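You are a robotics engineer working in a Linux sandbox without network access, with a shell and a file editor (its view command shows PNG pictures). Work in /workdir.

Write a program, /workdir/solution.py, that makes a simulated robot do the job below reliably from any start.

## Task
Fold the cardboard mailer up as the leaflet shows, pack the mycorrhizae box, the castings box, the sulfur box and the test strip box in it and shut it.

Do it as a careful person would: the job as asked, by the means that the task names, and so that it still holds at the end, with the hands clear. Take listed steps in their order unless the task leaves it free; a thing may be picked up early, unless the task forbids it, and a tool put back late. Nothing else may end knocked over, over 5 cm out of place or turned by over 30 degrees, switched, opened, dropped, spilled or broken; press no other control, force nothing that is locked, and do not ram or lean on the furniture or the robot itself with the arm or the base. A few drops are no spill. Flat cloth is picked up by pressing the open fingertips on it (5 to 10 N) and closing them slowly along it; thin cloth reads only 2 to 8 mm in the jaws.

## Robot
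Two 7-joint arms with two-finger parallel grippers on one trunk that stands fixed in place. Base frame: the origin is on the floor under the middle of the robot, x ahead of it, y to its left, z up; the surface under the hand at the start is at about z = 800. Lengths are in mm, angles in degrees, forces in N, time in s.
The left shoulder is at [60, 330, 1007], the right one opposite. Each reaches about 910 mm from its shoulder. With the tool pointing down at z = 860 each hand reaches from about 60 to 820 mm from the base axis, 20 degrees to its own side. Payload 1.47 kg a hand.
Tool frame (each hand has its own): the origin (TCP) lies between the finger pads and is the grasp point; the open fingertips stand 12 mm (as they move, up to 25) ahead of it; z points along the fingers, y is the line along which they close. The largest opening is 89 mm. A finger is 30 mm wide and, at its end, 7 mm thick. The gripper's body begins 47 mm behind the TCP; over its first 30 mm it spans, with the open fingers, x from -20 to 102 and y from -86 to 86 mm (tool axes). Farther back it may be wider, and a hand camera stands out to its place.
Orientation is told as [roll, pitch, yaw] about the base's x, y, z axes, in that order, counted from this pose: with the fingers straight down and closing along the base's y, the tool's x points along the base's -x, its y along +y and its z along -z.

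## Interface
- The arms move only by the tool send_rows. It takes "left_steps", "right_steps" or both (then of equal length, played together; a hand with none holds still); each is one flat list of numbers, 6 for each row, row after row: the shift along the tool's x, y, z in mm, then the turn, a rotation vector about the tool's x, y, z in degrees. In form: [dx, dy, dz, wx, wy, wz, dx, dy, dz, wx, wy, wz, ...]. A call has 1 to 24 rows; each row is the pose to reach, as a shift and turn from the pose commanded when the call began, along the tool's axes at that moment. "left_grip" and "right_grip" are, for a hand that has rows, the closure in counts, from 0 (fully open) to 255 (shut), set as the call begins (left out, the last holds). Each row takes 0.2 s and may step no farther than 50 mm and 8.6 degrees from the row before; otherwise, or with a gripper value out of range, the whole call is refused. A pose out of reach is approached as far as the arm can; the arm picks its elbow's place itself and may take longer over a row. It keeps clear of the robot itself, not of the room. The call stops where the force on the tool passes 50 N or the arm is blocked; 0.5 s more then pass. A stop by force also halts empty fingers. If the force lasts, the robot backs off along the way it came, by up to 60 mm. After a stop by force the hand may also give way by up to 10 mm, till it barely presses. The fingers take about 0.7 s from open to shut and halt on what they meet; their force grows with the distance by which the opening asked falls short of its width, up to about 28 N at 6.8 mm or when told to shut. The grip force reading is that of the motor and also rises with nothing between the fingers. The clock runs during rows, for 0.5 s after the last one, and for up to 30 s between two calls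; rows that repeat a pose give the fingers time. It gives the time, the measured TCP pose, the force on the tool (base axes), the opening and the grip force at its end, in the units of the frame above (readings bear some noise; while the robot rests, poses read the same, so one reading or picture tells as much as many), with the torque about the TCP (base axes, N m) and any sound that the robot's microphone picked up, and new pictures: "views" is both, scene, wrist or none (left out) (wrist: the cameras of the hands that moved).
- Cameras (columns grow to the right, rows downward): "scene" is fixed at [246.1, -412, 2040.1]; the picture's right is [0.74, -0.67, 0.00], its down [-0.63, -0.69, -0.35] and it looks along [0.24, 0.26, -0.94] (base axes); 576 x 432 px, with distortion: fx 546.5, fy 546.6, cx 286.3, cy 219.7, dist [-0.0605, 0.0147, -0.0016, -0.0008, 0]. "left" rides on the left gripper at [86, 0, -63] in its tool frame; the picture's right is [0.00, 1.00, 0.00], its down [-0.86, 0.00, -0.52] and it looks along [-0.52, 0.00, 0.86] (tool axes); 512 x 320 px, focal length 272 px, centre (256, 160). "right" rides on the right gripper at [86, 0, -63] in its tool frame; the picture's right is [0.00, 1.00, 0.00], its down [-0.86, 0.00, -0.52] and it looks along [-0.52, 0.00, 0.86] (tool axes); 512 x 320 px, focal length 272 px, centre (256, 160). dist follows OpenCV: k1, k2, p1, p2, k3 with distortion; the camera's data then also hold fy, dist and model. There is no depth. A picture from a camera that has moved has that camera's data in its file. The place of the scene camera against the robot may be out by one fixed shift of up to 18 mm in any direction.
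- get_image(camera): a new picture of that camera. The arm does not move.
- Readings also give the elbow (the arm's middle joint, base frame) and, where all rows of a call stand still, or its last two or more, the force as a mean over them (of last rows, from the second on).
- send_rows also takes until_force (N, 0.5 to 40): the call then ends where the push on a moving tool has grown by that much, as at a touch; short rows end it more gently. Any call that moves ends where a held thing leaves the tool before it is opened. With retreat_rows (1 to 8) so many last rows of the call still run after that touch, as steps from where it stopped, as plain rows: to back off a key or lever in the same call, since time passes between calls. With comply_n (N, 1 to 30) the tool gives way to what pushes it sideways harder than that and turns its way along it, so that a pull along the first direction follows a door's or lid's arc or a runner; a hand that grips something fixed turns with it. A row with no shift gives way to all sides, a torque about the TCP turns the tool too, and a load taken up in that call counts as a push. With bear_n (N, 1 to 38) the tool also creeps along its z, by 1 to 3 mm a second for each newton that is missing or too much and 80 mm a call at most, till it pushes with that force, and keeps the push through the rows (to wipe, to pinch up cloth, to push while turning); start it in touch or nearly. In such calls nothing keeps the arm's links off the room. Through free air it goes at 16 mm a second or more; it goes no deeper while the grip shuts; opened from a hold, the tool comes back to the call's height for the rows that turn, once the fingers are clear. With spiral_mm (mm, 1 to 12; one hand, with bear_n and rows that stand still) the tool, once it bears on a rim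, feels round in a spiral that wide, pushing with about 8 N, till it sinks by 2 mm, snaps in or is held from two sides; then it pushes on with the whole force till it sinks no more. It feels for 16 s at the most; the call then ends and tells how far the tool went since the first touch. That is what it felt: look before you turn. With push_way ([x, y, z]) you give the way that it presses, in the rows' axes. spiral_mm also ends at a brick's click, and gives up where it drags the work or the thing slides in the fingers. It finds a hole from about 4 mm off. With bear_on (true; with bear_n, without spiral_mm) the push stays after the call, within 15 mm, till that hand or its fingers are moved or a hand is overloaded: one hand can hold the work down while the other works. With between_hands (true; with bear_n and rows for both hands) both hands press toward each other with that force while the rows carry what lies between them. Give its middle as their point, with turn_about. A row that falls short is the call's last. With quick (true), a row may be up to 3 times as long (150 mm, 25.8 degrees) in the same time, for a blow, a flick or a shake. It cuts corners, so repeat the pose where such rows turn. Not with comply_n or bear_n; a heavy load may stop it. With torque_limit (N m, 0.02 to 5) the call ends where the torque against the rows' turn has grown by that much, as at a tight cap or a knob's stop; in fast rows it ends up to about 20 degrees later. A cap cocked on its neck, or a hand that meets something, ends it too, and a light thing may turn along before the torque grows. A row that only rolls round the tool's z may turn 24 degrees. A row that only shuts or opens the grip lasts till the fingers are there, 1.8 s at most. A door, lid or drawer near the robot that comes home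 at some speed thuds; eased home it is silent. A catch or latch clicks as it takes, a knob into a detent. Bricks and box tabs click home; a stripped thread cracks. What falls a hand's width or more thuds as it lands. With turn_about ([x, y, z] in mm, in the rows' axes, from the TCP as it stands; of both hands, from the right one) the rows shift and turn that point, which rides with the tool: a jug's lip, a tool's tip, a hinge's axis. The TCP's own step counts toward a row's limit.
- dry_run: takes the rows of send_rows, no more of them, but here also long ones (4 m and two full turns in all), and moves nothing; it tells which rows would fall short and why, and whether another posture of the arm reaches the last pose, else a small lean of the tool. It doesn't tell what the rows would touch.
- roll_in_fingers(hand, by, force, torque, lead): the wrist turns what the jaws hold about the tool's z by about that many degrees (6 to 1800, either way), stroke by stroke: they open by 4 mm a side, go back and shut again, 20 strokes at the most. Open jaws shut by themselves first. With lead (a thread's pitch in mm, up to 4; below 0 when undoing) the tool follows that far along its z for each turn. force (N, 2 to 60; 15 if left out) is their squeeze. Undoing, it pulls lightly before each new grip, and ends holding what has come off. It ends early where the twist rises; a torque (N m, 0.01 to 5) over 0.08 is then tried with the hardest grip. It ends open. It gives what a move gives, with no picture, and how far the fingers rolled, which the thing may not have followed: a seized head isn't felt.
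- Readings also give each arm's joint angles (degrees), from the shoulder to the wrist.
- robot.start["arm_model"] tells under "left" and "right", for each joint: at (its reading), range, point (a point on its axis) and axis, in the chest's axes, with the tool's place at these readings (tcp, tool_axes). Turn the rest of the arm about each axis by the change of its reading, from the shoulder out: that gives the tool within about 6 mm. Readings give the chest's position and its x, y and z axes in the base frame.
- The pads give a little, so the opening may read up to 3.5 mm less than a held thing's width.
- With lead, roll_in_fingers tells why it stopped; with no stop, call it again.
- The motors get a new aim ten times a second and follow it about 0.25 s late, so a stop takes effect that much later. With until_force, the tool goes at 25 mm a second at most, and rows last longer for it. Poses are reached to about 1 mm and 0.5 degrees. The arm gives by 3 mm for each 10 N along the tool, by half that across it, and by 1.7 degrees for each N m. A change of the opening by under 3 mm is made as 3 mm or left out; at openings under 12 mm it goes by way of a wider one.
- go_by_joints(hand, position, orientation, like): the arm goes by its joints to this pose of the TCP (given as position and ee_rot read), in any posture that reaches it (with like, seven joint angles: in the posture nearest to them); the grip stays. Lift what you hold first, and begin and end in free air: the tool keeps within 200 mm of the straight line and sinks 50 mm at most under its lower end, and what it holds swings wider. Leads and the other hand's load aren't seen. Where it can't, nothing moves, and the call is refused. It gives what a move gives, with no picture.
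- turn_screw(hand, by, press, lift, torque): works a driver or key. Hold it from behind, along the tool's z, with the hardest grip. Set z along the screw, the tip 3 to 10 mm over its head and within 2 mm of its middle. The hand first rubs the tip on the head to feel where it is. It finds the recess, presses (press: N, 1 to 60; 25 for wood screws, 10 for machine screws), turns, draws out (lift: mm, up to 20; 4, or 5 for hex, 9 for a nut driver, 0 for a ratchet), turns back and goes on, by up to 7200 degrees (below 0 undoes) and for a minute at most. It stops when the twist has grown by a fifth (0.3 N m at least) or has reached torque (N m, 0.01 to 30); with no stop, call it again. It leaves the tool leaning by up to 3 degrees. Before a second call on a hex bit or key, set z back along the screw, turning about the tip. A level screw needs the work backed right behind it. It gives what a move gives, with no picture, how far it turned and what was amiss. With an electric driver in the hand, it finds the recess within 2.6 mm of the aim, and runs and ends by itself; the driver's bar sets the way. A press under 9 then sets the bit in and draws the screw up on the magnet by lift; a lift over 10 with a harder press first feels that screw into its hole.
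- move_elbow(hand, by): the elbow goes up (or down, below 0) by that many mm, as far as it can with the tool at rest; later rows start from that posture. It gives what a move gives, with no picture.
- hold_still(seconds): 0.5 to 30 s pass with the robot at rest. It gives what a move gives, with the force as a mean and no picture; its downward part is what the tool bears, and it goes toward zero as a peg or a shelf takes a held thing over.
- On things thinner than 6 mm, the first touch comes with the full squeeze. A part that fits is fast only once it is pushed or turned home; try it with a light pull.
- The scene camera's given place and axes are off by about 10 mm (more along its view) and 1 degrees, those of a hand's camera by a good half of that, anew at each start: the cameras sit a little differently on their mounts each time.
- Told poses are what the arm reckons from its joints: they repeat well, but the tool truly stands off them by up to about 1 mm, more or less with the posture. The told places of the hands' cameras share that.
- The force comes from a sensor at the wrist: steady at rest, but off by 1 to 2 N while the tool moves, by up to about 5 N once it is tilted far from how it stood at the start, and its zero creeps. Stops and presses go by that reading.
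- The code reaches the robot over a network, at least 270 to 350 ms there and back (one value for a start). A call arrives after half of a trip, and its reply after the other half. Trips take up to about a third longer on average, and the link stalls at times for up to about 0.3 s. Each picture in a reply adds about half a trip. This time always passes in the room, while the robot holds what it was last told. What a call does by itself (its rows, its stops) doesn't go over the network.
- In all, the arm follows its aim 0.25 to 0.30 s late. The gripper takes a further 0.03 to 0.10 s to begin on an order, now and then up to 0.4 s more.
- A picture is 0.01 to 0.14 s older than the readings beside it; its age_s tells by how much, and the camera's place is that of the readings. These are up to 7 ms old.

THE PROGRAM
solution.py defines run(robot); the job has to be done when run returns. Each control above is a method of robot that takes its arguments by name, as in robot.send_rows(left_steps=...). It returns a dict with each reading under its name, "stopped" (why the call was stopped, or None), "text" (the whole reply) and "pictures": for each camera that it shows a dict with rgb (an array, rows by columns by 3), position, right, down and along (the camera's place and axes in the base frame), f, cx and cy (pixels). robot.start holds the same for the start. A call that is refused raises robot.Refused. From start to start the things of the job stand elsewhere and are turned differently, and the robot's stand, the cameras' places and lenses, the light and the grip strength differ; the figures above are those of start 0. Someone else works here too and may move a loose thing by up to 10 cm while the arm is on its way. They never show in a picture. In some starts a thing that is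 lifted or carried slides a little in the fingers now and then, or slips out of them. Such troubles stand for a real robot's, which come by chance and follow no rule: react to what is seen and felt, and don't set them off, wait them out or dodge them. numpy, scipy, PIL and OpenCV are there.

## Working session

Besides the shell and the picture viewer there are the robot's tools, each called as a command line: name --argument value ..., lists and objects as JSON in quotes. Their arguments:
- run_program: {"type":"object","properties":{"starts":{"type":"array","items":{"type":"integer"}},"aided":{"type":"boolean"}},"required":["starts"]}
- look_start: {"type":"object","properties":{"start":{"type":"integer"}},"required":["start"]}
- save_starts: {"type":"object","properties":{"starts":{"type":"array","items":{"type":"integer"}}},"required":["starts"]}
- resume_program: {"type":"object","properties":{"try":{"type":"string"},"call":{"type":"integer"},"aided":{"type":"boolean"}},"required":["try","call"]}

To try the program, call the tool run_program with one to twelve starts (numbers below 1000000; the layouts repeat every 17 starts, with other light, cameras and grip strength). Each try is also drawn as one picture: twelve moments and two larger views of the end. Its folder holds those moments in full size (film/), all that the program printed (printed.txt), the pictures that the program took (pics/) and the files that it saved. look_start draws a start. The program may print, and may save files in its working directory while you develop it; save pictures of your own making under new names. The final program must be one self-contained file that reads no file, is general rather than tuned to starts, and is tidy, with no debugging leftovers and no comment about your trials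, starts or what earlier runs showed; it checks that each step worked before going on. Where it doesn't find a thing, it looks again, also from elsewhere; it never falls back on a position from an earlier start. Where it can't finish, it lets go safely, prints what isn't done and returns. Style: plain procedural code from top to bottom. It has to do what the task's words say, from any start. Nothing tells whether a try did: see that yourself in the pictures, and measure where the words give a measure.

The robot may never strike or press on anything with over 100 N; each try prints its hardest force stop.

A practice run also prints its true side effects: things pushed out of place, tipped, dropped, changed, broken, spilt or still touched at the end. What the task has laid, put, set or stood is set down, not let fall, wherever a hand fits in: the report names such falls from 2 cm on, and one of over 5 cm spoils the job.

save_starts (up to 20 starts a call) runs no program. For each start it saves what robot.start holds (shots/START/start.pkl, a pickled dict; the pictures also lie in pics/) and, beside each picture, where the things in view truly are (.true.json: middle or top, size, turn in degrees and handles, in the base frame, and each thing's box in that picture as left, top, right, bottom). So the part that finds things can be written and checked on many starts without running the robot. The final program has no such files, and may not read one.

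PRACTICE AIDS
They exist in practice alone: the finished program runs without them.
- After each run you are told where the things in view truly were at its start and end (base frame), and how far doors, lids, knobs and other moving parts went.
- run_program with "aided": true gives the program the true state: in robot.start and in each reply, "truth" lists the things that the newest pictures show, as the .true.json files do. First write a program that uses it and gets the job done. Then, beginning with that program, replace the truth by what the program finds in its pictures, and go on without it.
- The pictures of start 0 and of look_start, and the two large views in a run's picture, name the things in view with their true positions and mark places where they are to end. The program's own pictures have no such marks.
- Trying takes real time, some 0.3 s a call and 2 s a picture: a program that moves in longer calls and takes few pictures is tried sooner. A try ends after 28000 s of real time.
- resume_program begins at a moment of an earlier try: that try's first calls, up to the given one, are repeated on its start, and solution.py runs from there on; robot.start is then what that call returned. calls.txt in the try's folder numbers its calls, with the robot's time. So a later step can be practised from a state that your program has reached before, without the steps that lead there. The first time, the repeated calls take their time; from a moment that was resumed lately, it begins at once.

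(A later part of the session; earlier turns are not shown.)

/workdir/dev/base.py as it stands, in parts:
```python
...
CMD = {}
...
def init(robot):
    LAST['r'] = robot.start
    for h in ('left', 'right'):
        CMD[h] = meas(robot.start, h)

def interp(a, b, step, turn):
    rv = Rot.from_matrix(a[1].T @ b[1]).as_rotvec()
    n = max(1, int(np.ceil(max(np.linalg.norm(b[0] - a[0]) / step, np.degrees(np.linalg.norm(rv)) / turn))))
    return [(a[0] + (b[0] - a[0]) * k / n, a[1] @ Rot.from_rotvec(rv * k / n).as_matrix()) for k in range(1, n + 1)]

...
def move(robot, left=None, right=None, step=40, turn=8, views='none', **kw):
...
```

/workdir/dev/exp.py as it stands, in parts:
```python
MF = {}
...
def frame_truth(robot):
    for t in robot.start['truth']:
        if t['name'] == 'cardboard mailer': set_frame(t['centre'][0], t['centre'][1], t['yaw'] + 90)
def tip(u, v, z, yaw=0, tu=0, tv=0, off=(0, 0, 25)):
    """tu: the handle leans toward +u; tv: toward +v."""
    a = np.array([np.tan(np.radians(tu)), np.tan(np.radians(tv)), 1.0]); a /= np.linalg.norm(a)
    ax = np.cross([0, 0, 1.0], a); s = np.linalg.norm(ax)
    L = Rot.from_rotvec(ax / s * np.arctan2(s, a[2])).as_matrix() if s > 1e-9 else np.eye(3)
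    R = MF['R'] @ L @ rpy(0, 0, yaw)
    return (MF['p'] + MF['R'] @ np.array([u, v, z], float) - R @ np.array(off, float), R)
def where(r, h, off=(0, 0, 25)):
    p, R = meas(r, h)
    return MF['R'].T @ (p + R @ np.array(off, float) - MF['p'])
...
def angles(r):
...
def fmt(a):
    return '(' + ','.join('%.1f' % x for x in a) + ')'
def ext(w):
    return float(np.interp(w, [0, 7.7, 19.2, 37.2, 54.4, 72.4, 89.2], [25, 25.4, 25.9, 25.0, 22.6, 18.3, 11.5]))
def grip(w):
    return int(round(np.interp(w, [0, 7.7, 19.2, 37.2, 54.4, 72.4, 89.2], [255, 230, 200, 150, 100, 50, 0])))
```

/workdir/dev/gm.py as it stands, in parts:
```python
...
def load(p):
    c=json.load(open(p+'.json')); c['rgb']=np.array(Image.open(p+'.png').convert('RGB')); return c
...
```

```bash
cd /workdir; ls; cat dev/base.py; cat dev/exp.py; cat dev/gm.py; cat dev/mont.py; ls runs/018_start1/pics
```

```text
dev
pics
runs
shots
solution.py
start0
v
import numpy as np, cv2, json, time
from scipy.spatial.transform import Rotation as Rot
from PIL import Image

R0 = np.diag([-1.0, 1.0, -1.0])
CMD = {}
LAST = {}

def rpy(r, p, y):
    return Rot.from_euler('xyz', [r, p, y], degrees=True).as_matrix() @ R0

def to_rpy(R):
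    return Rot.from_matrix(R @ R0.T).as_euler('xyz', degrees=True)

def meas(r, h):
    return np.array(r[h + '_position'], float), rpy(*r[h + '_ee_rot'])

def init(robot):
    LAST['r'] = robot.start
    for h in ('left', 'right'):
        CMD[h] = meas(robot.start, h)

def interp(a, b, step, turn):
    rv = Rot.from_matrix(a[1].T @ b[1]).as_rotvec()
    n = max(1, int(np.ceil(max(np.linalg.norm(b[0] - a[0]) / step, np.degrees(np.linalg.norm(rv)) / turn))))
    return [(a[0] + (b[0] - a[0]) * k / n, a[1] @ Rot.from_rotvec(rv * k / n).as_matrix()) for k in range(1, n + 1)]

def rows_of(h, poses):
    p0, Q = CMD[h]
    out = []
    for p, R in poses:
        out += list(Q.T @ (p - p0)) + list(np.degrees(Rot.from_matrix(Q.T @ R).as_rotvec()))
    return [float(round(v, 3)) for v in out]

def move(robot, left=None, right=None, step=40, turn=8, views='none', **kw):
    paths = {}
    for h, w in (('left', left), ('right', right)):
        if w is None: continue
        if isinstance(w, tuple): w = [w]
        cur = CMD[h]; path = []
        for p, R in w:
            t = (np.array(p, float), R)
            path += interp(cur, t, step, turn); cur = t
        paths[h] = path
    n = max(len(p) for p in paths.values())
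    for h in paths: paths[h] += [paths[h][-1]] * (n - len(paths[h]))
    for i in range(0, n, 24):
        a = dict(kw)
        for h in paths: a[h + '_steps'] = rows_of(h, paths[h][i:i + 24])
        if i + 24 >= n and views != 'none': a['views'] = views
        r = robot.send_rows(**a)
        LAST['r'] = r
        if r['stopped']:
            pass
            for h in paths: CMD[h] = meas(r, h)
            return r
        for h in paths: CMD[h] = paths[h][i:i + 24][-1]
    return r

MF = {}
def set_frame(x, y, yaw):
    MF['p'] = np.array([x, y, 800.0]); MF['R'] = Rot.from_euler('z', yaw, degrees=True).as_matrix(); MF['yaw'] = yaw
def frame_truth(robot):
    for t in robot.start['truth']:
        if t['name'] == 'cardboard mailer': set_frame(t['centre'][0], t['centre'][1], t['yaw'] + 90)
def tip(u, v, z, yaw=0, tu=0, tv=0, off=(0, 0, 25)):
    """tu: the handle leans toward +u; tv: toward +v."""
    a = np.array([np.tan(np.radians(tu)), np.tan(np.radians(tv)), 1.0]); a /= np.linalg.norm(a)
    ax = np.cross([0, 0, 1.0], a); s = np.linalg.norm(ax)
    L = Rot.from_rotvec(ax / s * np.arctan2(s, a[2])).as_matrix() if s > 1e-9 else np.eye(3)
    R = MF['R'] @ L @ rpy(0, 0, yaw)
    return (MF['p'] + MF['R'] @ np.array([u, v, z], float) - R @ np.array(off, float), R)
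def where(r, h, off=(0, 0, 25)):
    p, R = meas(r, h)
    return MF['R'].T @ (p + R @ np.array(off, float) - MF['p'])
SH = {'front wall': 'F', 'back wall': 'B', 'lid': 'LID', 'tuck flap': 'TUCK'}
def angles(r):
    out = []
    for t in r.get('truth', []):
        n = t['name'].replace('cardboard mailer ', '')
        if 'now' in t and abs(t['now']) > 0.5:
            out.append('%s=%d' % (SH.get(n, ''.join(w[0] for w in n.split())), t['now']))
        if t['name'] == 'cardboard mailer':
            out.append('@%s %d tilt%d' % ([int(c) for c in t['centre']], t['yaw'] + 90, t['tilt']))
    return ' '.join(sorted(out))
def log(tag, r):
    s = '%-10s t=%.0f' % (tag, r['t'])
    for h in ('left', 'right'):
        s += ' | %s %s F%s w%.0f' % (h[0].upper(), fmt(where(r, h)), fmt(MF['R'].T @ np.array(r[h + '_force'])), r[h + '_width'])
    extra = [l for l in r['text'].split('\n') if l and not l.startswith(('t:', 'left_', 'right_', 'chest', 'left joints', 'right joints'))]
    print(s, '|', angles(r), ' '.join(e.replace('the force on the tool changed by as much as was asked','touch').split('; the commanded')[0] for e in extra))

def fmt(a):
    return '(' + ','.join('%.1f' % x for x in a) + ')'
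def ext(w):
    return float(np.interp(w, [0, 7.7, 19.2, 37.2, 54.4, 72.4, 89.2], [25, 25.4, 25.9, 25.0, 22.6, 18.3, 11.5]))
def grip(w):
    return int(round(np.interp(w, [0, 7.7, 19.2, 37.2, 54.4, 72.4, 89.2], [255, 230, 200, 150, 100, 50, 0])))
import sys; sys.path.insert(0,'dev')
from base import *
def load(p):
    c=json.load(open(p+'.json')); c['rgb']=np.array(Image.open(p+'.png').convert('RGB')); return c
def proj(c,P):
    d=P-np.array(c['position']); z=d@np.array(c['along'])
    return np.stack([c['cx']+c['f']*(d@np.array(c['right']))/z, c['cy']+c['f']*(d@np.array(c['down']))/z],-1)
def plane(c,p,R,ax,lim,s):
    a=np.arange(lim[0],lim[1],1/s); z=np.arange(lim[2],lim[3],1/s)
    A,Z=np.meshgrid(a,z)
    P=p+A[...,None]*R[:,ax]+Z[...,None]*R[:,2]
    uv=proj(c,P).astype(np.float32)
    im=cv2.remap(c['rgb'],uv[...,0],uv[...,1],cv2.INTER_CUBIC)
    im=(255*(im/255.)**0.6).astype(np.uint8)
    for g in range(-300,300,20):
        x=int((g-lim[0])*s); y=int((g-lim[2])*s)
        cv2.line(im,(x,0),(x,5000),(255,0,0) if g==0 else (0,200,255),1); cv2.line(im,(0,y),(5000,y),(255,0,0) if g==0 else (0,200,255),1)
        cv2.putText(im,str(g),(x+2,12),0,0.4,(255,255,0)); cv2.putText(im,str(g),(2,y-2),0,0.4,(255,255,0))
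    return im
P='runs/003_start0/pics/'
a=plane(load(P+'004_left'),np.array([500,-60,1020.]),rpy(0,0,-58),1,(-90,90,-200,40),3.4)
b=plane(load(P+'007_left'),np.array([520,-119.6,1000.]),rpy(0,0,-148),0,(-70,110,-200,40),3.4)
c=plane(load(P+'008_left'),np.array([520,-119.6,1000.]),rpy(0,0,-58),1,(-90,90,-200,40),3.4)
Image.fromarray(np.hstack([a,b,c])).save('v/a.png')
import sys
from PIL import Image, ImageDraw
def mont(files, out, cols=3, scale=1.0, rot=None):
    ims=[]
    for f in files:
        im=Image.open(f).convert('RGB')
        if rot and 'scene' not in f and '/film/' not in f: im=im.rotate(rot,expand=True)
        im=im.resize((int(im.width*scale),int(im.height*scale)),Image.LANCZOS)
        ImageDraw.Draw(im).text((4,4),f.split('/')[-1],fill=(255,255,0))
        ims.append(im)
    w=max(i.width for i in ims); h=max(i.height for i in ims)
    W=Image.new('RGB',(w*cols,h*((len(ims)+cols-1)//cols)))
    for i,im in enumerate(ims): W.paste(im,(w*(i%cols),h*(i//cols)))
    W.save(out)
if __name__=='__main__':
    mont(sys.argv[5:],sys.argv[1],int(sys.argv[2]),float(sys.argv[3]),int(sys.argv[4]))
000_left.json
000_left.png
000_right.json
000_right.png
000_scene.json
000_scene.png
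002_right.json
002_right.png
003_right.json
003_right.png
005_right.json
005_right.png
006_right.json
006_right.png
008_right.json
008_right.png
009_right.json
009_right.png
010_right.json
010_right.png
012_right.json
012_right.png
```

```bash
cd /workdir; cat solution.py | tail -50; cat shots/0/*.true.json | head -150; ls shots/0 shots/0/pics
```

```text
            for h in paths: CMD[h] = meas(r, h)
            return r
        for h in paths: CMD[h] = paths[h][i:i + 24][-1]
    return r

MF = {}
def set_frame(x, y, yaw):
    MF['p'] = np.array([x, y, 800.0]); MF['R'] = Rot.from_euler('z', yaw, degrees=True).as_matrix(); MF['yaw'] = yaw
def frame_truth(robot):
    for t in robot.start['truth']:
        if t['name'] == 'cardboard mailer': set_frame(t['centre'][0], t['centre'][1], t['yaw'] + 90)
def tip(u, v, z, yaw=0, tu=0, tv=0, off=(0, 0, 25)):
    """tu: the handle leans toward +u; tv: toward +v."""
    a = np.array([np.tan(np.radians(tu)), np.tan(np.radians(tv)), 1.0]); a /= np.linalg.norm(a)
    ax = np.cross([0, 0, 1.0], a); s = np.linalg.norm(ax)
    L = Rot.from_rotvec(ax / s * np.arctan2(s, a[2])).as_matrix() if s > 1e-9 else np.eye(3)
    R = MF['R'] @ L @ rpy(0, 0, yaw)
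    return (MF['p'] + MF['R'] @ np.array([u, v, z], float) - R @ np.array(off, float), R)
def where(r, h, off=(0, 0, 25)):
    p, R = meas(r, h)
    return MF['R'].T @ (p + R @ np.array(off, float) - MF['p'])
SH = {'front wall': 'F', 'back wall': 'B', 'lid': 'LID', 'tuck flap': 'TUCK'}
def angles(r):
    out = []
    for t in r.get('truth', []):
        n = t['name'].replace('cardboard mailer ', '')
        if 'now' in t and abs(t['now']) > 0.5:
            out.append('%s=%d' % (SH.get(n, ''.join(w[0] for w in n.split())), t['now']))
        if t['name'] == 'cardboard mailer':
            out.append('@%s %d tilt%d' % ([int(c) for c in t['centre']], t['yaw'] + 90, t['tilt']))
    return ' '.join(sorted(out))
def log(tag, r):
    s = '%-10s t=%.0f' % (tag, r['t'])
    for h in ('left', 'right'):
        s += ' | %s %s F%s w%.0f' % (h[0].upper(), fmt(where(r, h)), fmt(MF['R'].T @ np.array(r[h + '_force'])), r[h + '_width'])
    extra = [l for l in r['text'].split('\n') if l and not l.startswith(('t:', 'left_', 'right_', 'chest', 'left joints', 'right joints'))]
    print(s, '|', angles(r), ' '.join(e.replace('the force on the tool changed by as much as was asked','touch').split('; the commanded')[0] for e in extra))

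def fmt(a):
    return '(' + ','.join('%.1f' % x for x in a) + ')'
def ext(w):
    return float(np.interp(w, [0, 7.7, 19.2, 37.2, 54.4, 72.4, 89.2], [25, 25.4, 25.9, 25.0, 22.6, 18.3, 11.5]))
def grip(w):
    return int(round(np.interp(w, [0, 7.7, 19.2, 37.2, 54.4, 72.4, 89.2], [255, 230, 200, 150, 100, 50, 0])))

def run(robot):
    init(robot); frame_truth(robot)
    r = move(robot, left=tip(-100, 330, 250, 0), right=tip(-100, -200, 200, 0))
    for u, v, z, yaw, tu in [(0, -60, 170, 0, 0), (60, -60, 110, 0, 10), (20, -130, 60, 0, 20), (40, -110, 60, -90, 0), (140, -50, 70, 0, 0), (200, -50, 70, 0, -5), (-20, -40, 70, 0, 20), (-60, -80, 80, -150, 0)]:
        r = move(robot, right=tip(u, v, z, yaw, tu), views='wrist'); log('pic', r)
shots/0:
pics
start.pkl

shots/0/pics:
000_left.json
000_left.png
000_left.true.json
000_right.json
000_right.png
000_right.true.json
000_scene.json
000_scene.png
000_scene.true.jsoncat: 'shots/0/*.true.json': No such file or directory
```

```bash
cd /workdir; python3 -c "
import json
d=json.load(open('shots/0/pics/000_scene.true.json'))
for t in (d if isinstance(d,list) else d.get('things',d)): print(t)
"; cat shots/0/pics/000_scene.json; python3 dev/mont.py v/a.png 3 1.0 0 runs/018_start1/pics/00[2-9]_right.png runs/018_start1/pics/01*_right.png; ls start0 start0/pics
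```

```text
{'name': 'cardboard mailer', 'centre': [520.0, 11.0, 801.0], 'size': [176.0, 103.0, 3.0], 'yaw': -109.0, 'tilt': 0, 'foot_top_z': [800.0, 803.0], 'box': [225, 186, 286, 263]}
{'name': 'mycorrhizae box', 'centre': [391.0, 261.0, 810.0], 'size': [62.0, 38.0, 20.0], 'yaw': 11.0, 'tilt': 0, 'foot_top_z': [800.0, 820.0], 'box': [138, 174, 167, 198]}
{'name': 'cardboard mailer inside', 'top': [524.0, 9.0, 803.0], 'size': [132.0, 76.0], 'yaw': -109.0}
{'name': 'castings box', 'centre': [515.0, 240.0, 810.0], 'size': [62.0, 38.0, 20.0], 'yaw': 17.0, 'tilt': 0, 'foot_top_z': [800.0, 820.0], 'box': [184, 146, 211, 175]}
{'name': 'sulfur box', 'centre': [397.0, -297.0, 810.0], 'size': [62.0, 38.0, 20.0], 'yaw': -13.0, 'tilt': 0, 'foot_top_z': [800.0, 820.0], 'box': [290, 346, 323, 367]}
{'name': 'test strip box', 'centre': [527.0, -312.0, 810.0], 'size': [62.0, 38.0, 20.0], 'yaw': -25.0, 'tilt': 0, 'foot_top_z': [800.0, 820.0], 'box': [345, 306, 369, 330]}
{'name': 'cardboard mailer right inner wall', 'centre': [462.0, -153.0, 801.0], 'handles': [[456.0, -171.0, 801.0]], 'moves': 'turns', 'axis': [-0.94, 0.33, 0.0], 'pivot': [471.0, -129.0, 801.0], 'now': -0.0, 'shut_open': [90.0, 0.0]}
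{'name': 'cardboard mailer right wall top', 'centre': [472.0, -126.0, 801.0], 'moves': 'turns', 'axis': [-0.94, 0.33, 0.0], 'pivot': [473.0, -123.0, 801.0], 'now': -0.0, 'shut_open': [90.0, 0.0]}
{'name': 'cardboard mailer right outer wall', 'centre': [482.0, -98.0, 801.0], 'moves': 'turns', 'axis': [-0.94, 0.33, 0.0], 'pivot': [491.0, -73.0, 801.0], 'now': -0.0, 'shut_open': [90.0, 0.0], 'box': [251, 258, 263, 276]}
{'name': 'cardboard mailer right front ear', 'centre': [412.0, -65.0, 801.0], 'handles': [[410.0, -83.0, 801.0]], 'moves': 'turns', 'axis': [-0.94, 0.33, 0.0], 'pivot': [417.0, -43.0, 801.0], 'now': -0.0, 'shut_open': [90.0, 0.0], 'box': [230, 262, 255, 285]}
{'name': 'cardboard mailer right back ear', 'centre': [557.0, -116.0, 801.0], 'handles': [[547.0, -131.0, 801.0]], 'moves': 'turns', 'axis': [-0.94, 0.33, 0.0], 'pivot': [566.0, -96.0, 801.0], 'now': 0.0, 'shut_open': [90.0, 0.0], 'box': [305, 239, 314, 249]}
{'name': 'cardboard mailer left front ear', 'centre': [483.0, 137.0, 801.0], 'handles': [[492.0, 152.0, 801.0]], 'moves': 'turns', 'axis': [0.94, -0.33, 0.0], 'pivot': [474.0, 117.0, 801.0], 'now': -0.0, 'shut_open': [90.0, 0.0], 'box': [205, 186, 225, 208]}
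{'name': 'cardboard mailer front wall', 'centre': [446.0, 36.0, 801.0], 'moves': 'turns', 'axis': [0.33, 0.94, 0.0], 'pivot': [471.0, 28.0, 801.0], 'now': 0.0, 'shut_open': [90.0, 0.0], 'box': [206, 201, 250, 270]}
{'name': 'cardboard mailer right lid wing', 'centre': [634.0, -132.0, 801.0], 'handles': [[639.0, -151.0, 801.0]], 'moves': 'turns', 'axis': [-0.94, 0.33, 0.0], 'pivot': [638.0, -113.0, 801.0], 'now': 0.0, 'shut_open': [90.0, 0.0], 'box': [311, 221, 347, 245]}
{'name': 'small spray bottle', 'centre': [620.0, -485.0, 912.0], 'size': [99.0, 52.0, 225.0], 'yaw': 110.0, 'tilt': 0, 'foot_top_z': [800.0, 1025.0], 'box': [414, 317, 491, 362]}
{'name': 'cardboard mailer left outer wall', 'centre': [558.0, 119.0, 801.0], 'moves': 'turns', 'axis': [0.94, -0.33, 0.0], 'pivot': [549.0, 94.0, 801.0], 'now': -0.0, 'shut_open': [90.0, 0.0], 'box': [218, 167, 265, 200]}
{"position": [246.1, -412.0, 2040.1], "right": [0.7399, -0.6727, 0.0], "down": [-0.6293, -0.692, -0.3537], "along": [0.238, 0.2617, -0.9354], "f": 546.5, "cx": 286.3, "cy": 219.7, "fy": 546.6, "dist": [-0.0605, 0.0147, -0.0016, -0.0008, 0], "model": "radial", "age_s": 0.114}start0:
pics

start0/pics:
000_left.json
000_left.png
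000_right.json
000_right.png
000_scene.json
000_scene.png
```

View /workdir/v/a.png

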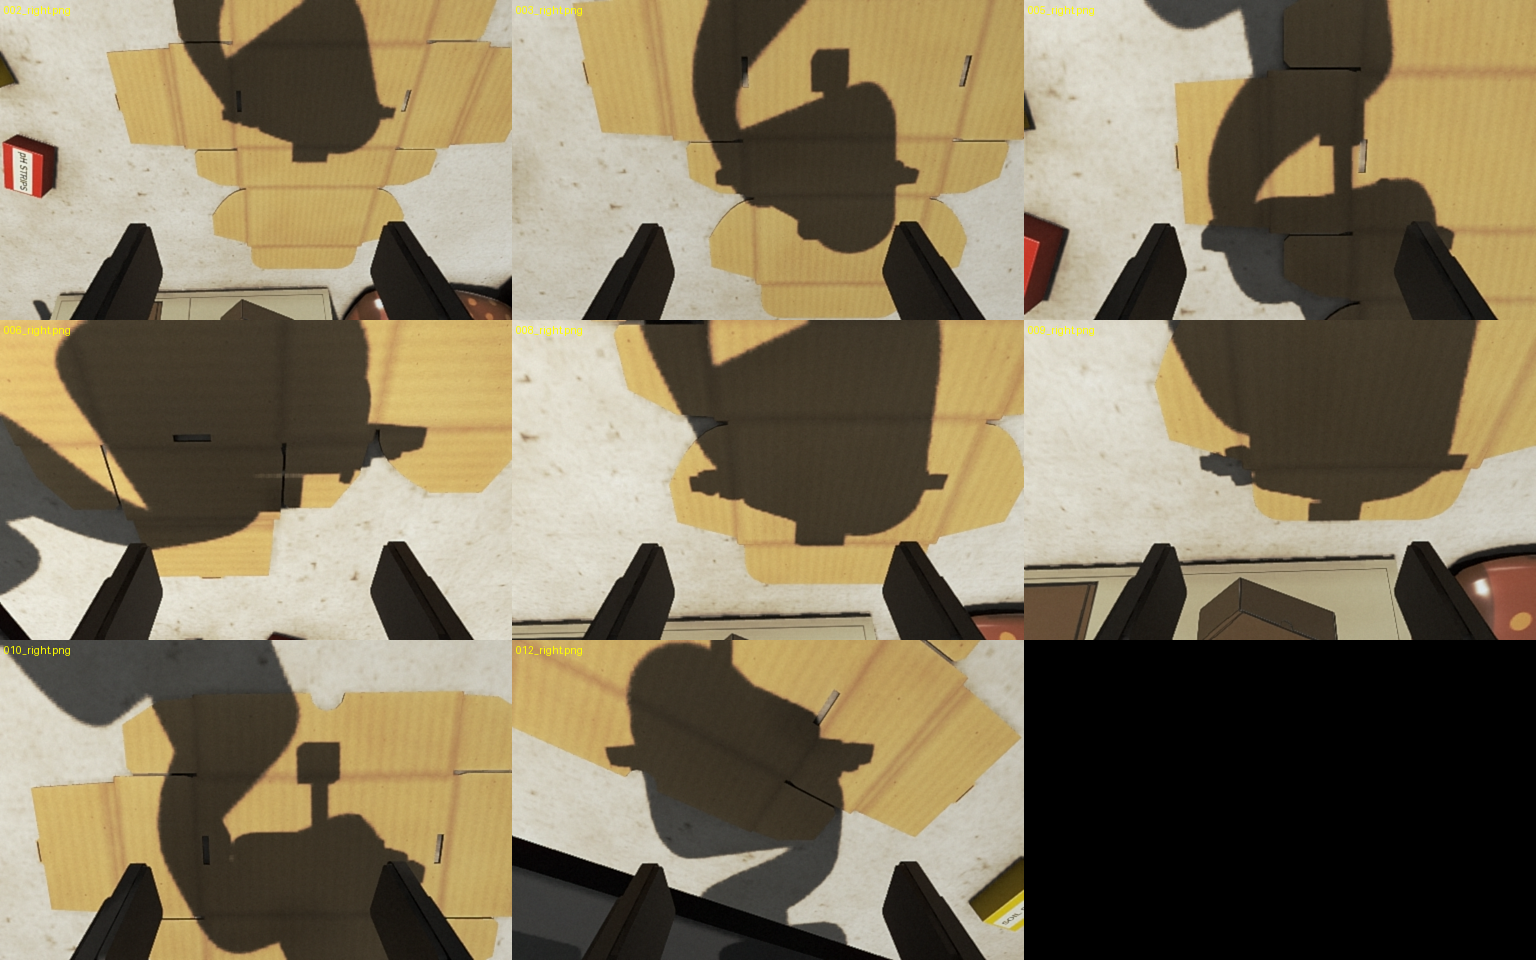

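View /workdir/start0/pics/000_scene.png

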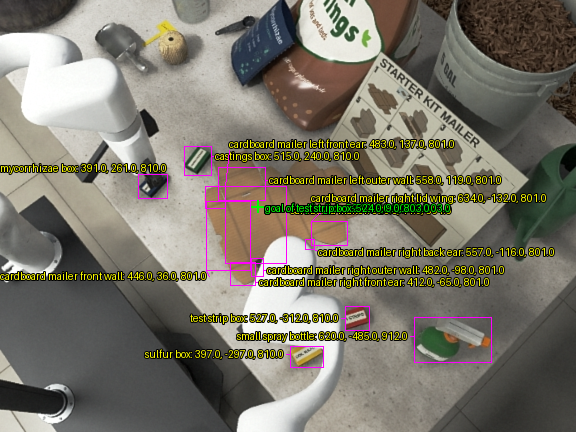

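```bash
cd /workdir; cat > dev/rect.py <<'E'
import sys; sys.path.insert(0,'dev')
from base import *
def load(p):
    c=json.load(open(p+'.json')); c['rgb']=np.array(Image.open(p+'.png').convert('RGB')); return c
def proj(c,P):
    d=P-np.array(c['position']); z=d@np.array(c['along'])
    return np.stack([c['cx']+c['f']*(d@np.array(c['right']))/z, c['cy']+c['f']*(d@np.array(c['down']))/z],-1)
def rect(c,pose,lim,s,z=803,grid=10):
    u=np.arange(lim[0],lim[1],1/s); v=np.arange(lim[3],lim[2],-1/s)
    U,V=np.meshgrid(u,v); a=np.radians(pose[2])
    P=np.stack([pose[0]+U*np.cos(a)-V*np.sin(a),pose[1]+U*np.sin(a)+V*np.cos(a),U*0+z],-1)
    uv=proj(c,P).astype(np.float32)
    im=cv2.remap(c['rgb'],uv[...,0],uv[...,1],cv2.INTER_CUBIC)
    im=(255*(im/255.)**0.6).astype(np.uint8)
    if grid:
      ov=im.copy()
      for g in range(-300,300,grid):
        x=int((g-lim[0])*s); y=int((lim[3]-g)*s)
        cv2.line(ov,(x,0),(x,5000),(0,100,255),1); cv2.line(ov,(0,y),(5000,y),(0,100,255),1)
      im=cv2.addWeighted(im,0.75,ov,0.25,0)
      for g in range(-300,300,20):
        x=int((g-lim[0])*s); y=int((lim[3]-g)*s)
        cv2.putText(im,str(g),(x+2,12),0,0.4,(0,0,255)); cv2.putText(im,str(g),(2,y-2),0,0.4,(0,0,255))
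    return im
if __name__=='__main__':
    P='runs/018_start1/pics/'; pose=(482.79,23.03,-2.24)
    a=rect(load(P+'005_right'),pose,(-115,120,-210,-60),3.3)
    b=rect(load(P+'008_right'),pose,(30,265,-140,10),3.3)
    c=rect(load(P+'010_right'),pose,(-115,120,-140,10),3.3)
    d=rect(load(P+'006_right'),pose,(-115,120,-210,-60),3.3)
    Image.fromarray(np.vstack([np.hstack([a,b]),np.hstack([c,d])])).save('v/a.png')
E
python3 dev/rect.py
```

```text
(no output)
```

View /workdir/v/a.png

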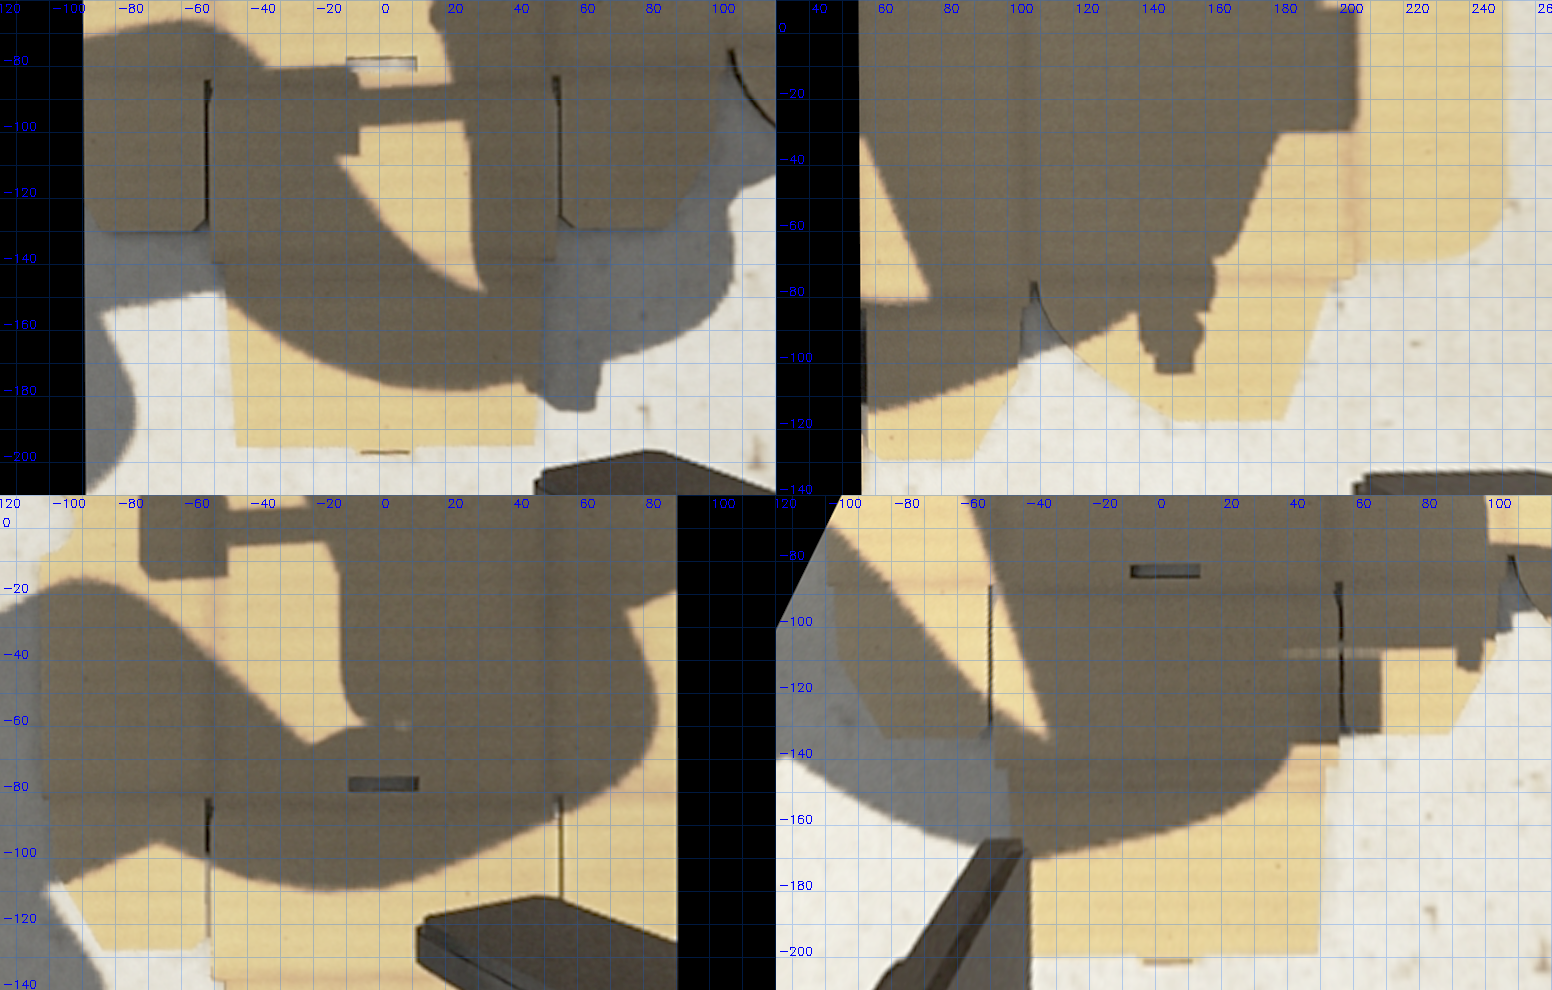

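```bash
cd /workdir; ls runs runs/017*; for r in 015 017; do echo == $r; f=$(ls runs/${r}*/solution.py 2>/dev/null); [ -n "$f" ] && sed -n '/^def run/,$p' $f; done; head -30 runs/017*/printed.txt | cut -c1-200; head -c 1500 runs/017*/calls.txt
```

```text
runs:
002_start0
003_start0
004_start13
005_start13
006_start13
007_start13
008_start13
009_start13
010_start13
011_start13
012_start13
013_start13
014_start13
015_start13
016_start13
017_start13
018_start1

runs/017_start13:
calls.txt
film
film.png
pics
printed.txt
solution.py
== 015
def run(robot):
    init(robot); frame_truth(robot)
    o = (0, 0, ext(72))
    w = 45; oa = (0, -w / 2, ext(w))
    r = move(robot, left=tip(15, 60, 150, 90), right=tip(-125, -100, 100, -60), left_grip=grip(72), right_grip=grip(w))
    r = move(robot, left=tip(5, 20, 60, 180, 20, 0, o), right=tip(-112, -40, 60, -90, -7, 0, oa))
    r = move(robot, left=tip(5, 20, 15, 180, 20, 0, o), right=tip(-112, -40, 10, -90, -7, 0, oa))
    r = move(robot, left=tip(5, 20, -2, 180, 20, 0, o), until_force=5, step=2)
    r = move(robot, left=[CMD['left']] * 4, bear_n=28, bear_on=True)
    def lg(t, r, off=oa):
        print(t, 'A', fmt(where(r, 'right', off)), fmt(r['right_force']), r['right_width'], angles(r))
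    r = move(robot, right=tip(-108, -40, -0.5, -90, -7, 0, oa), step=3); lg('table', r)
    u0 = -104.8
    r = move(robot, right=tip(u0 + 6, -40, -0.5, -90, -7, 0, oa), step=2); lg('pre', r)
    rad = 53
    arc = lambda a: tip(u0 + 6 + rad * (1 - np.cos(np.radians(a))), -40, -0.5 + rad * np.sin(np.radians(a)), -90, -7 - a / 3, 0, oa)
    for aa in [[2,4],[6,8],[10,12],[14,16], [18, 20], [25], [30], [35], [40, 45]]:
        r = move(robot, right=[arc(a) for a in aa]); lg('a%d' % aa[-1], r)
    r = move(robot, right=[tip(-100, -40, 38, -90, -20, 0, oa), tip(-100, -40, 70, -90, -20, 0, oa)]); lg('off', r)
    r = move(robot, right=tip(-140, -40, 70, -90, -40), right_grip=255); lg('off', r)
    def push(a, rr=42, gap=8.5):
        s, c = np.sin(np.radians(a)), np.cos(np.radians(a))
        return tip(-52 - rr * c - gap * s, -40, 1.5 + rr * s - gap * c, -90, -np.interp(a, [30, 90, 140], [50, 35, 15]))
    r = move(robot, right=push(30), step=20)
    for a in (60, 75, 90, 105, 120, 135):
        r = move(robot, right=[push(b) for b in range(max(30, a - 45), a + 1, 5)]); lg('push%d' % a, r, (0, 0, 25))
        r = move(robot, right=[push(b) for b in range(a, max(30, a - 45) - 1, -5)], views='both' if a == 120 else 'none'); lg('rel', r, (0, 0, 25))
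        
    r = robot.hold_still(seconds=30); lg('wait', r, (0, 0, 25))
== 017
def run(robot):
    init(robot); frame_truth(robot)
    o = (0, 0, ext(72))
    w = 45; oa = (0, -w / 2, ext(w))
    r = move(robot, left=tip(15, 60, 150, 90), right=tip(-125, -100, 100, -60), left_grip=grip(72), right_grip=grip(w))
    r = move(robot, left=tip(5, 10, 60, 180, 20, 0, o), right=tip(-112, -30, 60, -90, -6, 0, oa))
    r = move(robot, left=tip(5, 10, 15, 180, 20, 0, o), right=tip(-112, -30, 10, -90, -6, 0, oa))
    r = move(robot, left=tip(5, 10, -2, 180, 20, 0, o), until_force=5, step=2)
    r = move(robot, left=[CMD['left']] * 4, bear_n=28, bear_on=True)
    def lg(t, r, off=oa):
        print(t, 'A', fmt(where(r, 'right', off)), fmt(r['right_force']), r['right_width'], angles(r))
    r = move(robot, right=tip(-108, -30, -0.5, -90, -6, 0, oa), step=3); lg('table', r)
    rad = 53 - 8.5
    arc = lambda a: tip(-52 - rad * np.cos(np.radians(a)), -30, -0.5 + rad * np.sin(np.radians(a)), -90, -6, 0, oa)
    r = move(robot, right=arc(0), step=3); lg('pre', r)
    r = move(robot, right=[arc(a) for a in range(5, 56, 5)]); lg('a', r)
    r = move(robot, right=[tip(-100, -30, 40, -90, -6, 0, oa)], step=4); lg('off', r)
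    r = move(robot, right=tip(-140, -30, 70, -90, -40), right_grip=255); lg('off', r)
    def push(a, rr=42, gap=8.5):
        s, c = np.sin(np.radians(a)), np.cos(np.radians(a))
        return tip(-52 - rr * c - gap * s, -30, 1.5 + rr * s - gap * c, -90, -np.interp(a, [30, 90, 140], [55, 40, 25]))
    r = move(robot, left=[tip(5, 10, 20, 180, 20, 0, o), tip(35, 30, 20, 180, 25, 0, o)])
    r = move(robot, left=tip(35, 30, -2, 180, 25, 0, o), until_force=5, step=2)
    r = move(robot, left=[CMD['left']] * 4, bear_n=20, bear_on=True)
    r = move(robot, right=[tip(-125, -30, 12, -90, -50), push(25)], step=20)
    lo = 25
    for a in (60, 80, 100, 115, 130, 145, 160, 175):
        r = move(robot, right=[push(b) for b in range(lo, a + 1, 5)]); lg('push%d' % a, r, (0, 0, 25))
        lo = max(25, a - 75)
        r = move(robot, right=[push(b) for b in range(a, lo - 1, -5)], views='both' if a == 175 else 'none'); lg('rel', r, (0, 0, 25))
    r = robot.hold_still(seconds=30); lg('wait', r, (0, 0, 25))
table A (-108.2,-30.0,0.8) (-1.1,-1.7,2.5) 44.4 @[532, -6, 801] 0 tilt0
pre A (-103.2,-29.1,0.7) (-12.2,-1.6,5.9) 46.8 @[532, -6, 801] 0 tilt0
a A (-85.2,-29.8,37.9) (-15.5,-4.4,9.4) 47.6 @[533, -6, 801] 0 tilt0 F=45
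off A (-99.9,-30.3,40.5) (0.1,0.0,-0.2) 44.4 @[533, -6, 801] 0 tilt0 F=19
off A (-158.0,-30.0,57.0) (-0.4,0.2,0.1) 0.0 @[533, -6, 801] 0 tilt0 F=19
push60 A (-82.1,-29.1,33.1) (-4.4,0.4,-1.2) 0.0 @[537, -4, 802] 0 tilt1 B=0 F=47
rel A (-93.7,-28.9,12.0) (-0.1,0.5,0.4) 0.0 @[537, -4, 801] 0 tilt0 F=22
push80 A (-69.4,-29.0,40.8) (-4.3,-0.7,-0.5) 0.0 @[537, -4, 801] 0 tilt0 F=66
rel A (-94.1,-29.0,12.0) (0.0,0.1,0.6) 0.0 @[537, -4, 801] 0 tilt0 F=32
push100 A (-53.3,-28.6,45.5) (-3.7,-0.1,0.9) 0.0 @[537, -4, 801] 0 tilt0 F=86
rel A (-94.3,-29.2,11.6) (-0.1,0.4,0.4) 0.0 @[537, -4, 801] 0 tilt0 F=43
push115 A (-42.1,-28.6,44.3) (-3.4,0.3,1.2) 0.0 @[537, -4, 801] 0 tilt0 F=101
rel A (-89.7,-29.0,22.6) (-0.1,0.3,0.4) 0.0 @[537, -4, 801] 0 tilt0 F=50
push130 A (-32.4,-28.8,40.3) (-2.3,0.9,2.6) 0.0 @[537, -4, 801] 0 tilt0 F=114
rel A (-83.3,-28.7,31.5) (0.1,0.3,0.4) 0.0 @[537, -4, 801] 0 tilt0 F=58
push145 A (-22.8,-28.8,33.8) (-1.9,0.4,3.1) 0.0 @[537, -4, 801] 0 tilt0 F=129
rel A (-74.1,-29.0,37.7) (0.0,0.5,0.2) 0.0 @[537, -4, 801] 0 tilt0 F=67
push160 A (-16.8,-28.8,27.9) (-5.1,-1.5,8.8) 0.0 @[537, -4, 801] 0 tilt0 F=140 lfe=-9 rfe=-9
rel A (-63.5,-29.0,43.0) (-0.1,0.3,0.2) 0.0 @[537, -4, 801] 0 tilt0 F=75 lfe=-1 rfe=-1
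push175 A (-13.0,-29.0,22.8) (-11.9,-6.0,18.7) 0.0 @[537, -4, 801] 0 tilt0 F=148 lfe=-29 rfe=-29
rel A (-52.7,-29.7,44.8) (-0.3,0.3,0.1) 0.0 @[537, -4, 801] 0 tilt0 F=87 lfe=-21 rfe=-21
wait A (-52.6,-29.8,44.9) (-0.7,0.0,0.5) 0.0 @[537, -4, 801] 0 tilt0 F=87 lfe=-21 rfe=-21
1 3.9 s send_rows
2 7.2 s send_rows
3 8.4 s send_rows
4 10.7 s send_rows
5 12.9 s send_rows
6 14.6 s send_rows
7 16.3 s send_rows
8 19.9 s send_rows
9 21.9 s send_rows
10 23.8 s send_rows
11 25.6 s send_rows
12 27.1 s send_rows
13 28.8 s send_rows
14 30.9 s send_rows
15 33.3 s send_rows
16 35.8 s send_rows
17 39.1 s send_rows
18 42.4 s send_rows
19 46.7 s send_rows
20 50.7 s send_rows
21 55.4 s send_rows
22 59.5 s send_rows
23 64.2 s send_rows
24 68.2 s send_rows
25 72.9 s send_rows
26 77.0 s send_rows
27 81.7 s send_rows
28 85.8 s send_rows
29 90.5 s send_rows
30 94.5 s send_rows
31 125.7 s hold_still
```

```bash
cd /workdir; cat >> dev/exp.py <<'E'
def sc(a): return np.sin(np.radians(a)), np.cos(np.radians(a))
def lg(t, r, h='right', off=(0, 0, 25)):
    print('%-7s' % t, fmt(where(r, h, off)), 'F' + fmt(MF['R'].T @ np.array(r[h + '_force'])), 'w%.0f' % r[h + '_width'], angles(r), (r['stopped'] or '')[:60], r.get('sound', '') or '')
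def hold(robot, h, u, v, yaw, tu, tv, w=72, n=25):
    o = (0, 0, ext(w))
    move(robot, **{h: tip(u, v, 12, yaw, tu, tv, o), h + '_grip': grip(w)})
    move(robot, **{h: tip(u, v, -2, yaw, tu, tv, o)}, until_force=5, step=2)
    return move(robot, **{h: [CMD[h]] * 4}, bear_n=n, bear_on=True)
def up(robot, h, dz):
    CMD[h] = (CMD[h][0], CMD[h][1])
    return move(robot, **{h: (CMD[h][0] + [0, 0, dz], CMD[h][1])})
E
cat > dev/e1.py <<'E'
def front(robot):
    o = (0, 0, ext(72)); w = 45; oa = (0, w / 2, ext(w))
    r = move(robot, left=tip(15, 60, 150, 90), right=tip(-125, -160, 150, -100), left_grip=grip(72), right_grip=grip(w))
    r = move(robot, left=tip(10, 10, 60, 180, 20, 0, o), right=tip(-125, -160, 150, -270))
    r = move(robot, right=[tip(-112, -30, 60, -270, -6, 0, oa), tip(-112, -30, 10, -270, -6, 0, oa)])
    hold(robot, 'left', 10, 10, 180, 20, 0, n=28)
    r = move(robot, right=tip(-108, -30, -0.5, -270, -6, 0, oa), step=3); lg('table', r, off=oa)
    def arc(a):
        s, c = sc(a); rad = np.interp(a, [30, 60], [44.5, 42])
        return tip(-52 - rad * c, -30, -0.5 + rad * s, -270, -np.interp(a, [15, 60], [6, 35]), 0, oa)
    r = move(robot, right=arc(0), step=3); lg('pre', r, off=oa)
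    r = move(robot, right=[arc(a) for a in range(5, 81, 5)]); lg('arc', r, off=oa)
    r = move(robot, right=[tip(-85, -30, 45, -270, -35, 0, oa), tip(-125, -30, 60, -270, -40, 0, oa)], step=10); lg('off', r, off=oa)
    r = move(robot, right=tip(-125, -30, 25, -270, -50), right_grip=255, step=8); lg('off', r)
    def push(a, rr=40, gap=8.5):
        s, c = sc(a)
        return tip(-52 - rr * c - gap * s, -30, 1.5 + rr * s - gap * c, -270, -np.interp(a, [30, 90, 140], [50, 40, 30]))
    r = move(robot, right=[push(b) for b in range(30, 151, 10)]); lg('push', r)
    r = move(robot, right=[push(b) for b in range(140, 49, -10)] + [tip(-120, -30, 60, -270, -40), tip(-100, -150, 130, -270)], views='both'); lg('rel', r)

def back(robot):
    w = 45; oa = (0, -w / 2, ext(w)); o = (0, 0, ext(72))
    r = move(robot, left=[tip(10, 10, 100, 180, 20, 0, o), tip(0, 60, 130, 90), tip(-15, 0, 90, 0, -15, 0, o)], right=tip(0, -220, 130, -280), right_grip=grip(w))
    hold(robot, 'left', -15, 0, 0, -15, 0, n=25)
    def arc(a, pre=6):
        s, c = sc(a); rad = 187 - 51.5 - pre - np.interp(a, [55, 90], [0, 15])
        return tip(51.5 + rad * c, -100, -0.5 + rad * s, -291, 5.6, -2.2, oa)
    p = arc(0, -5)
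    r = move(robot, right=[(p[0] + [0, 0, 60], p[1]), (p[0] + [0, 0, 8], p[1])])
    r = move(robot, right=p, step=3); lg('table', r, off=oa)
    r = move(robot, right=arc(0), step=3); lg('pre', r, off=oa)
    r = move(robot, right=[arc(a) for a in [2, 4, 7, 10, 14, 18, 22, 26, 30, 35, 40, 45]]); lg('arc', r, off=oa)
    r = move(robot, right=[arc(a) for a in range(50, 91, 5)]); lg('arc', r, off=oa)
    r = move(robot, right=[arc(a) for a in range(95, 116, 5)], views='both'); lg('arc', r, off=oa)
    r = move(robot, right=[arc(a) for a in range(110, 64, -5)]); lg('rel', r, off=oa)
    r = move(robot, right=tip(100, -200, 130, -291, 5.6, -2.2, oa), views='both'); lg('rel', r, off=oa)

def run(robot):
    init(robot); frame_truth(robot)
    front(robot); back(robot)
E
cat dev/base.py dev/exp.py dev/e1.py > solution.py
```

```text
(no output)
```

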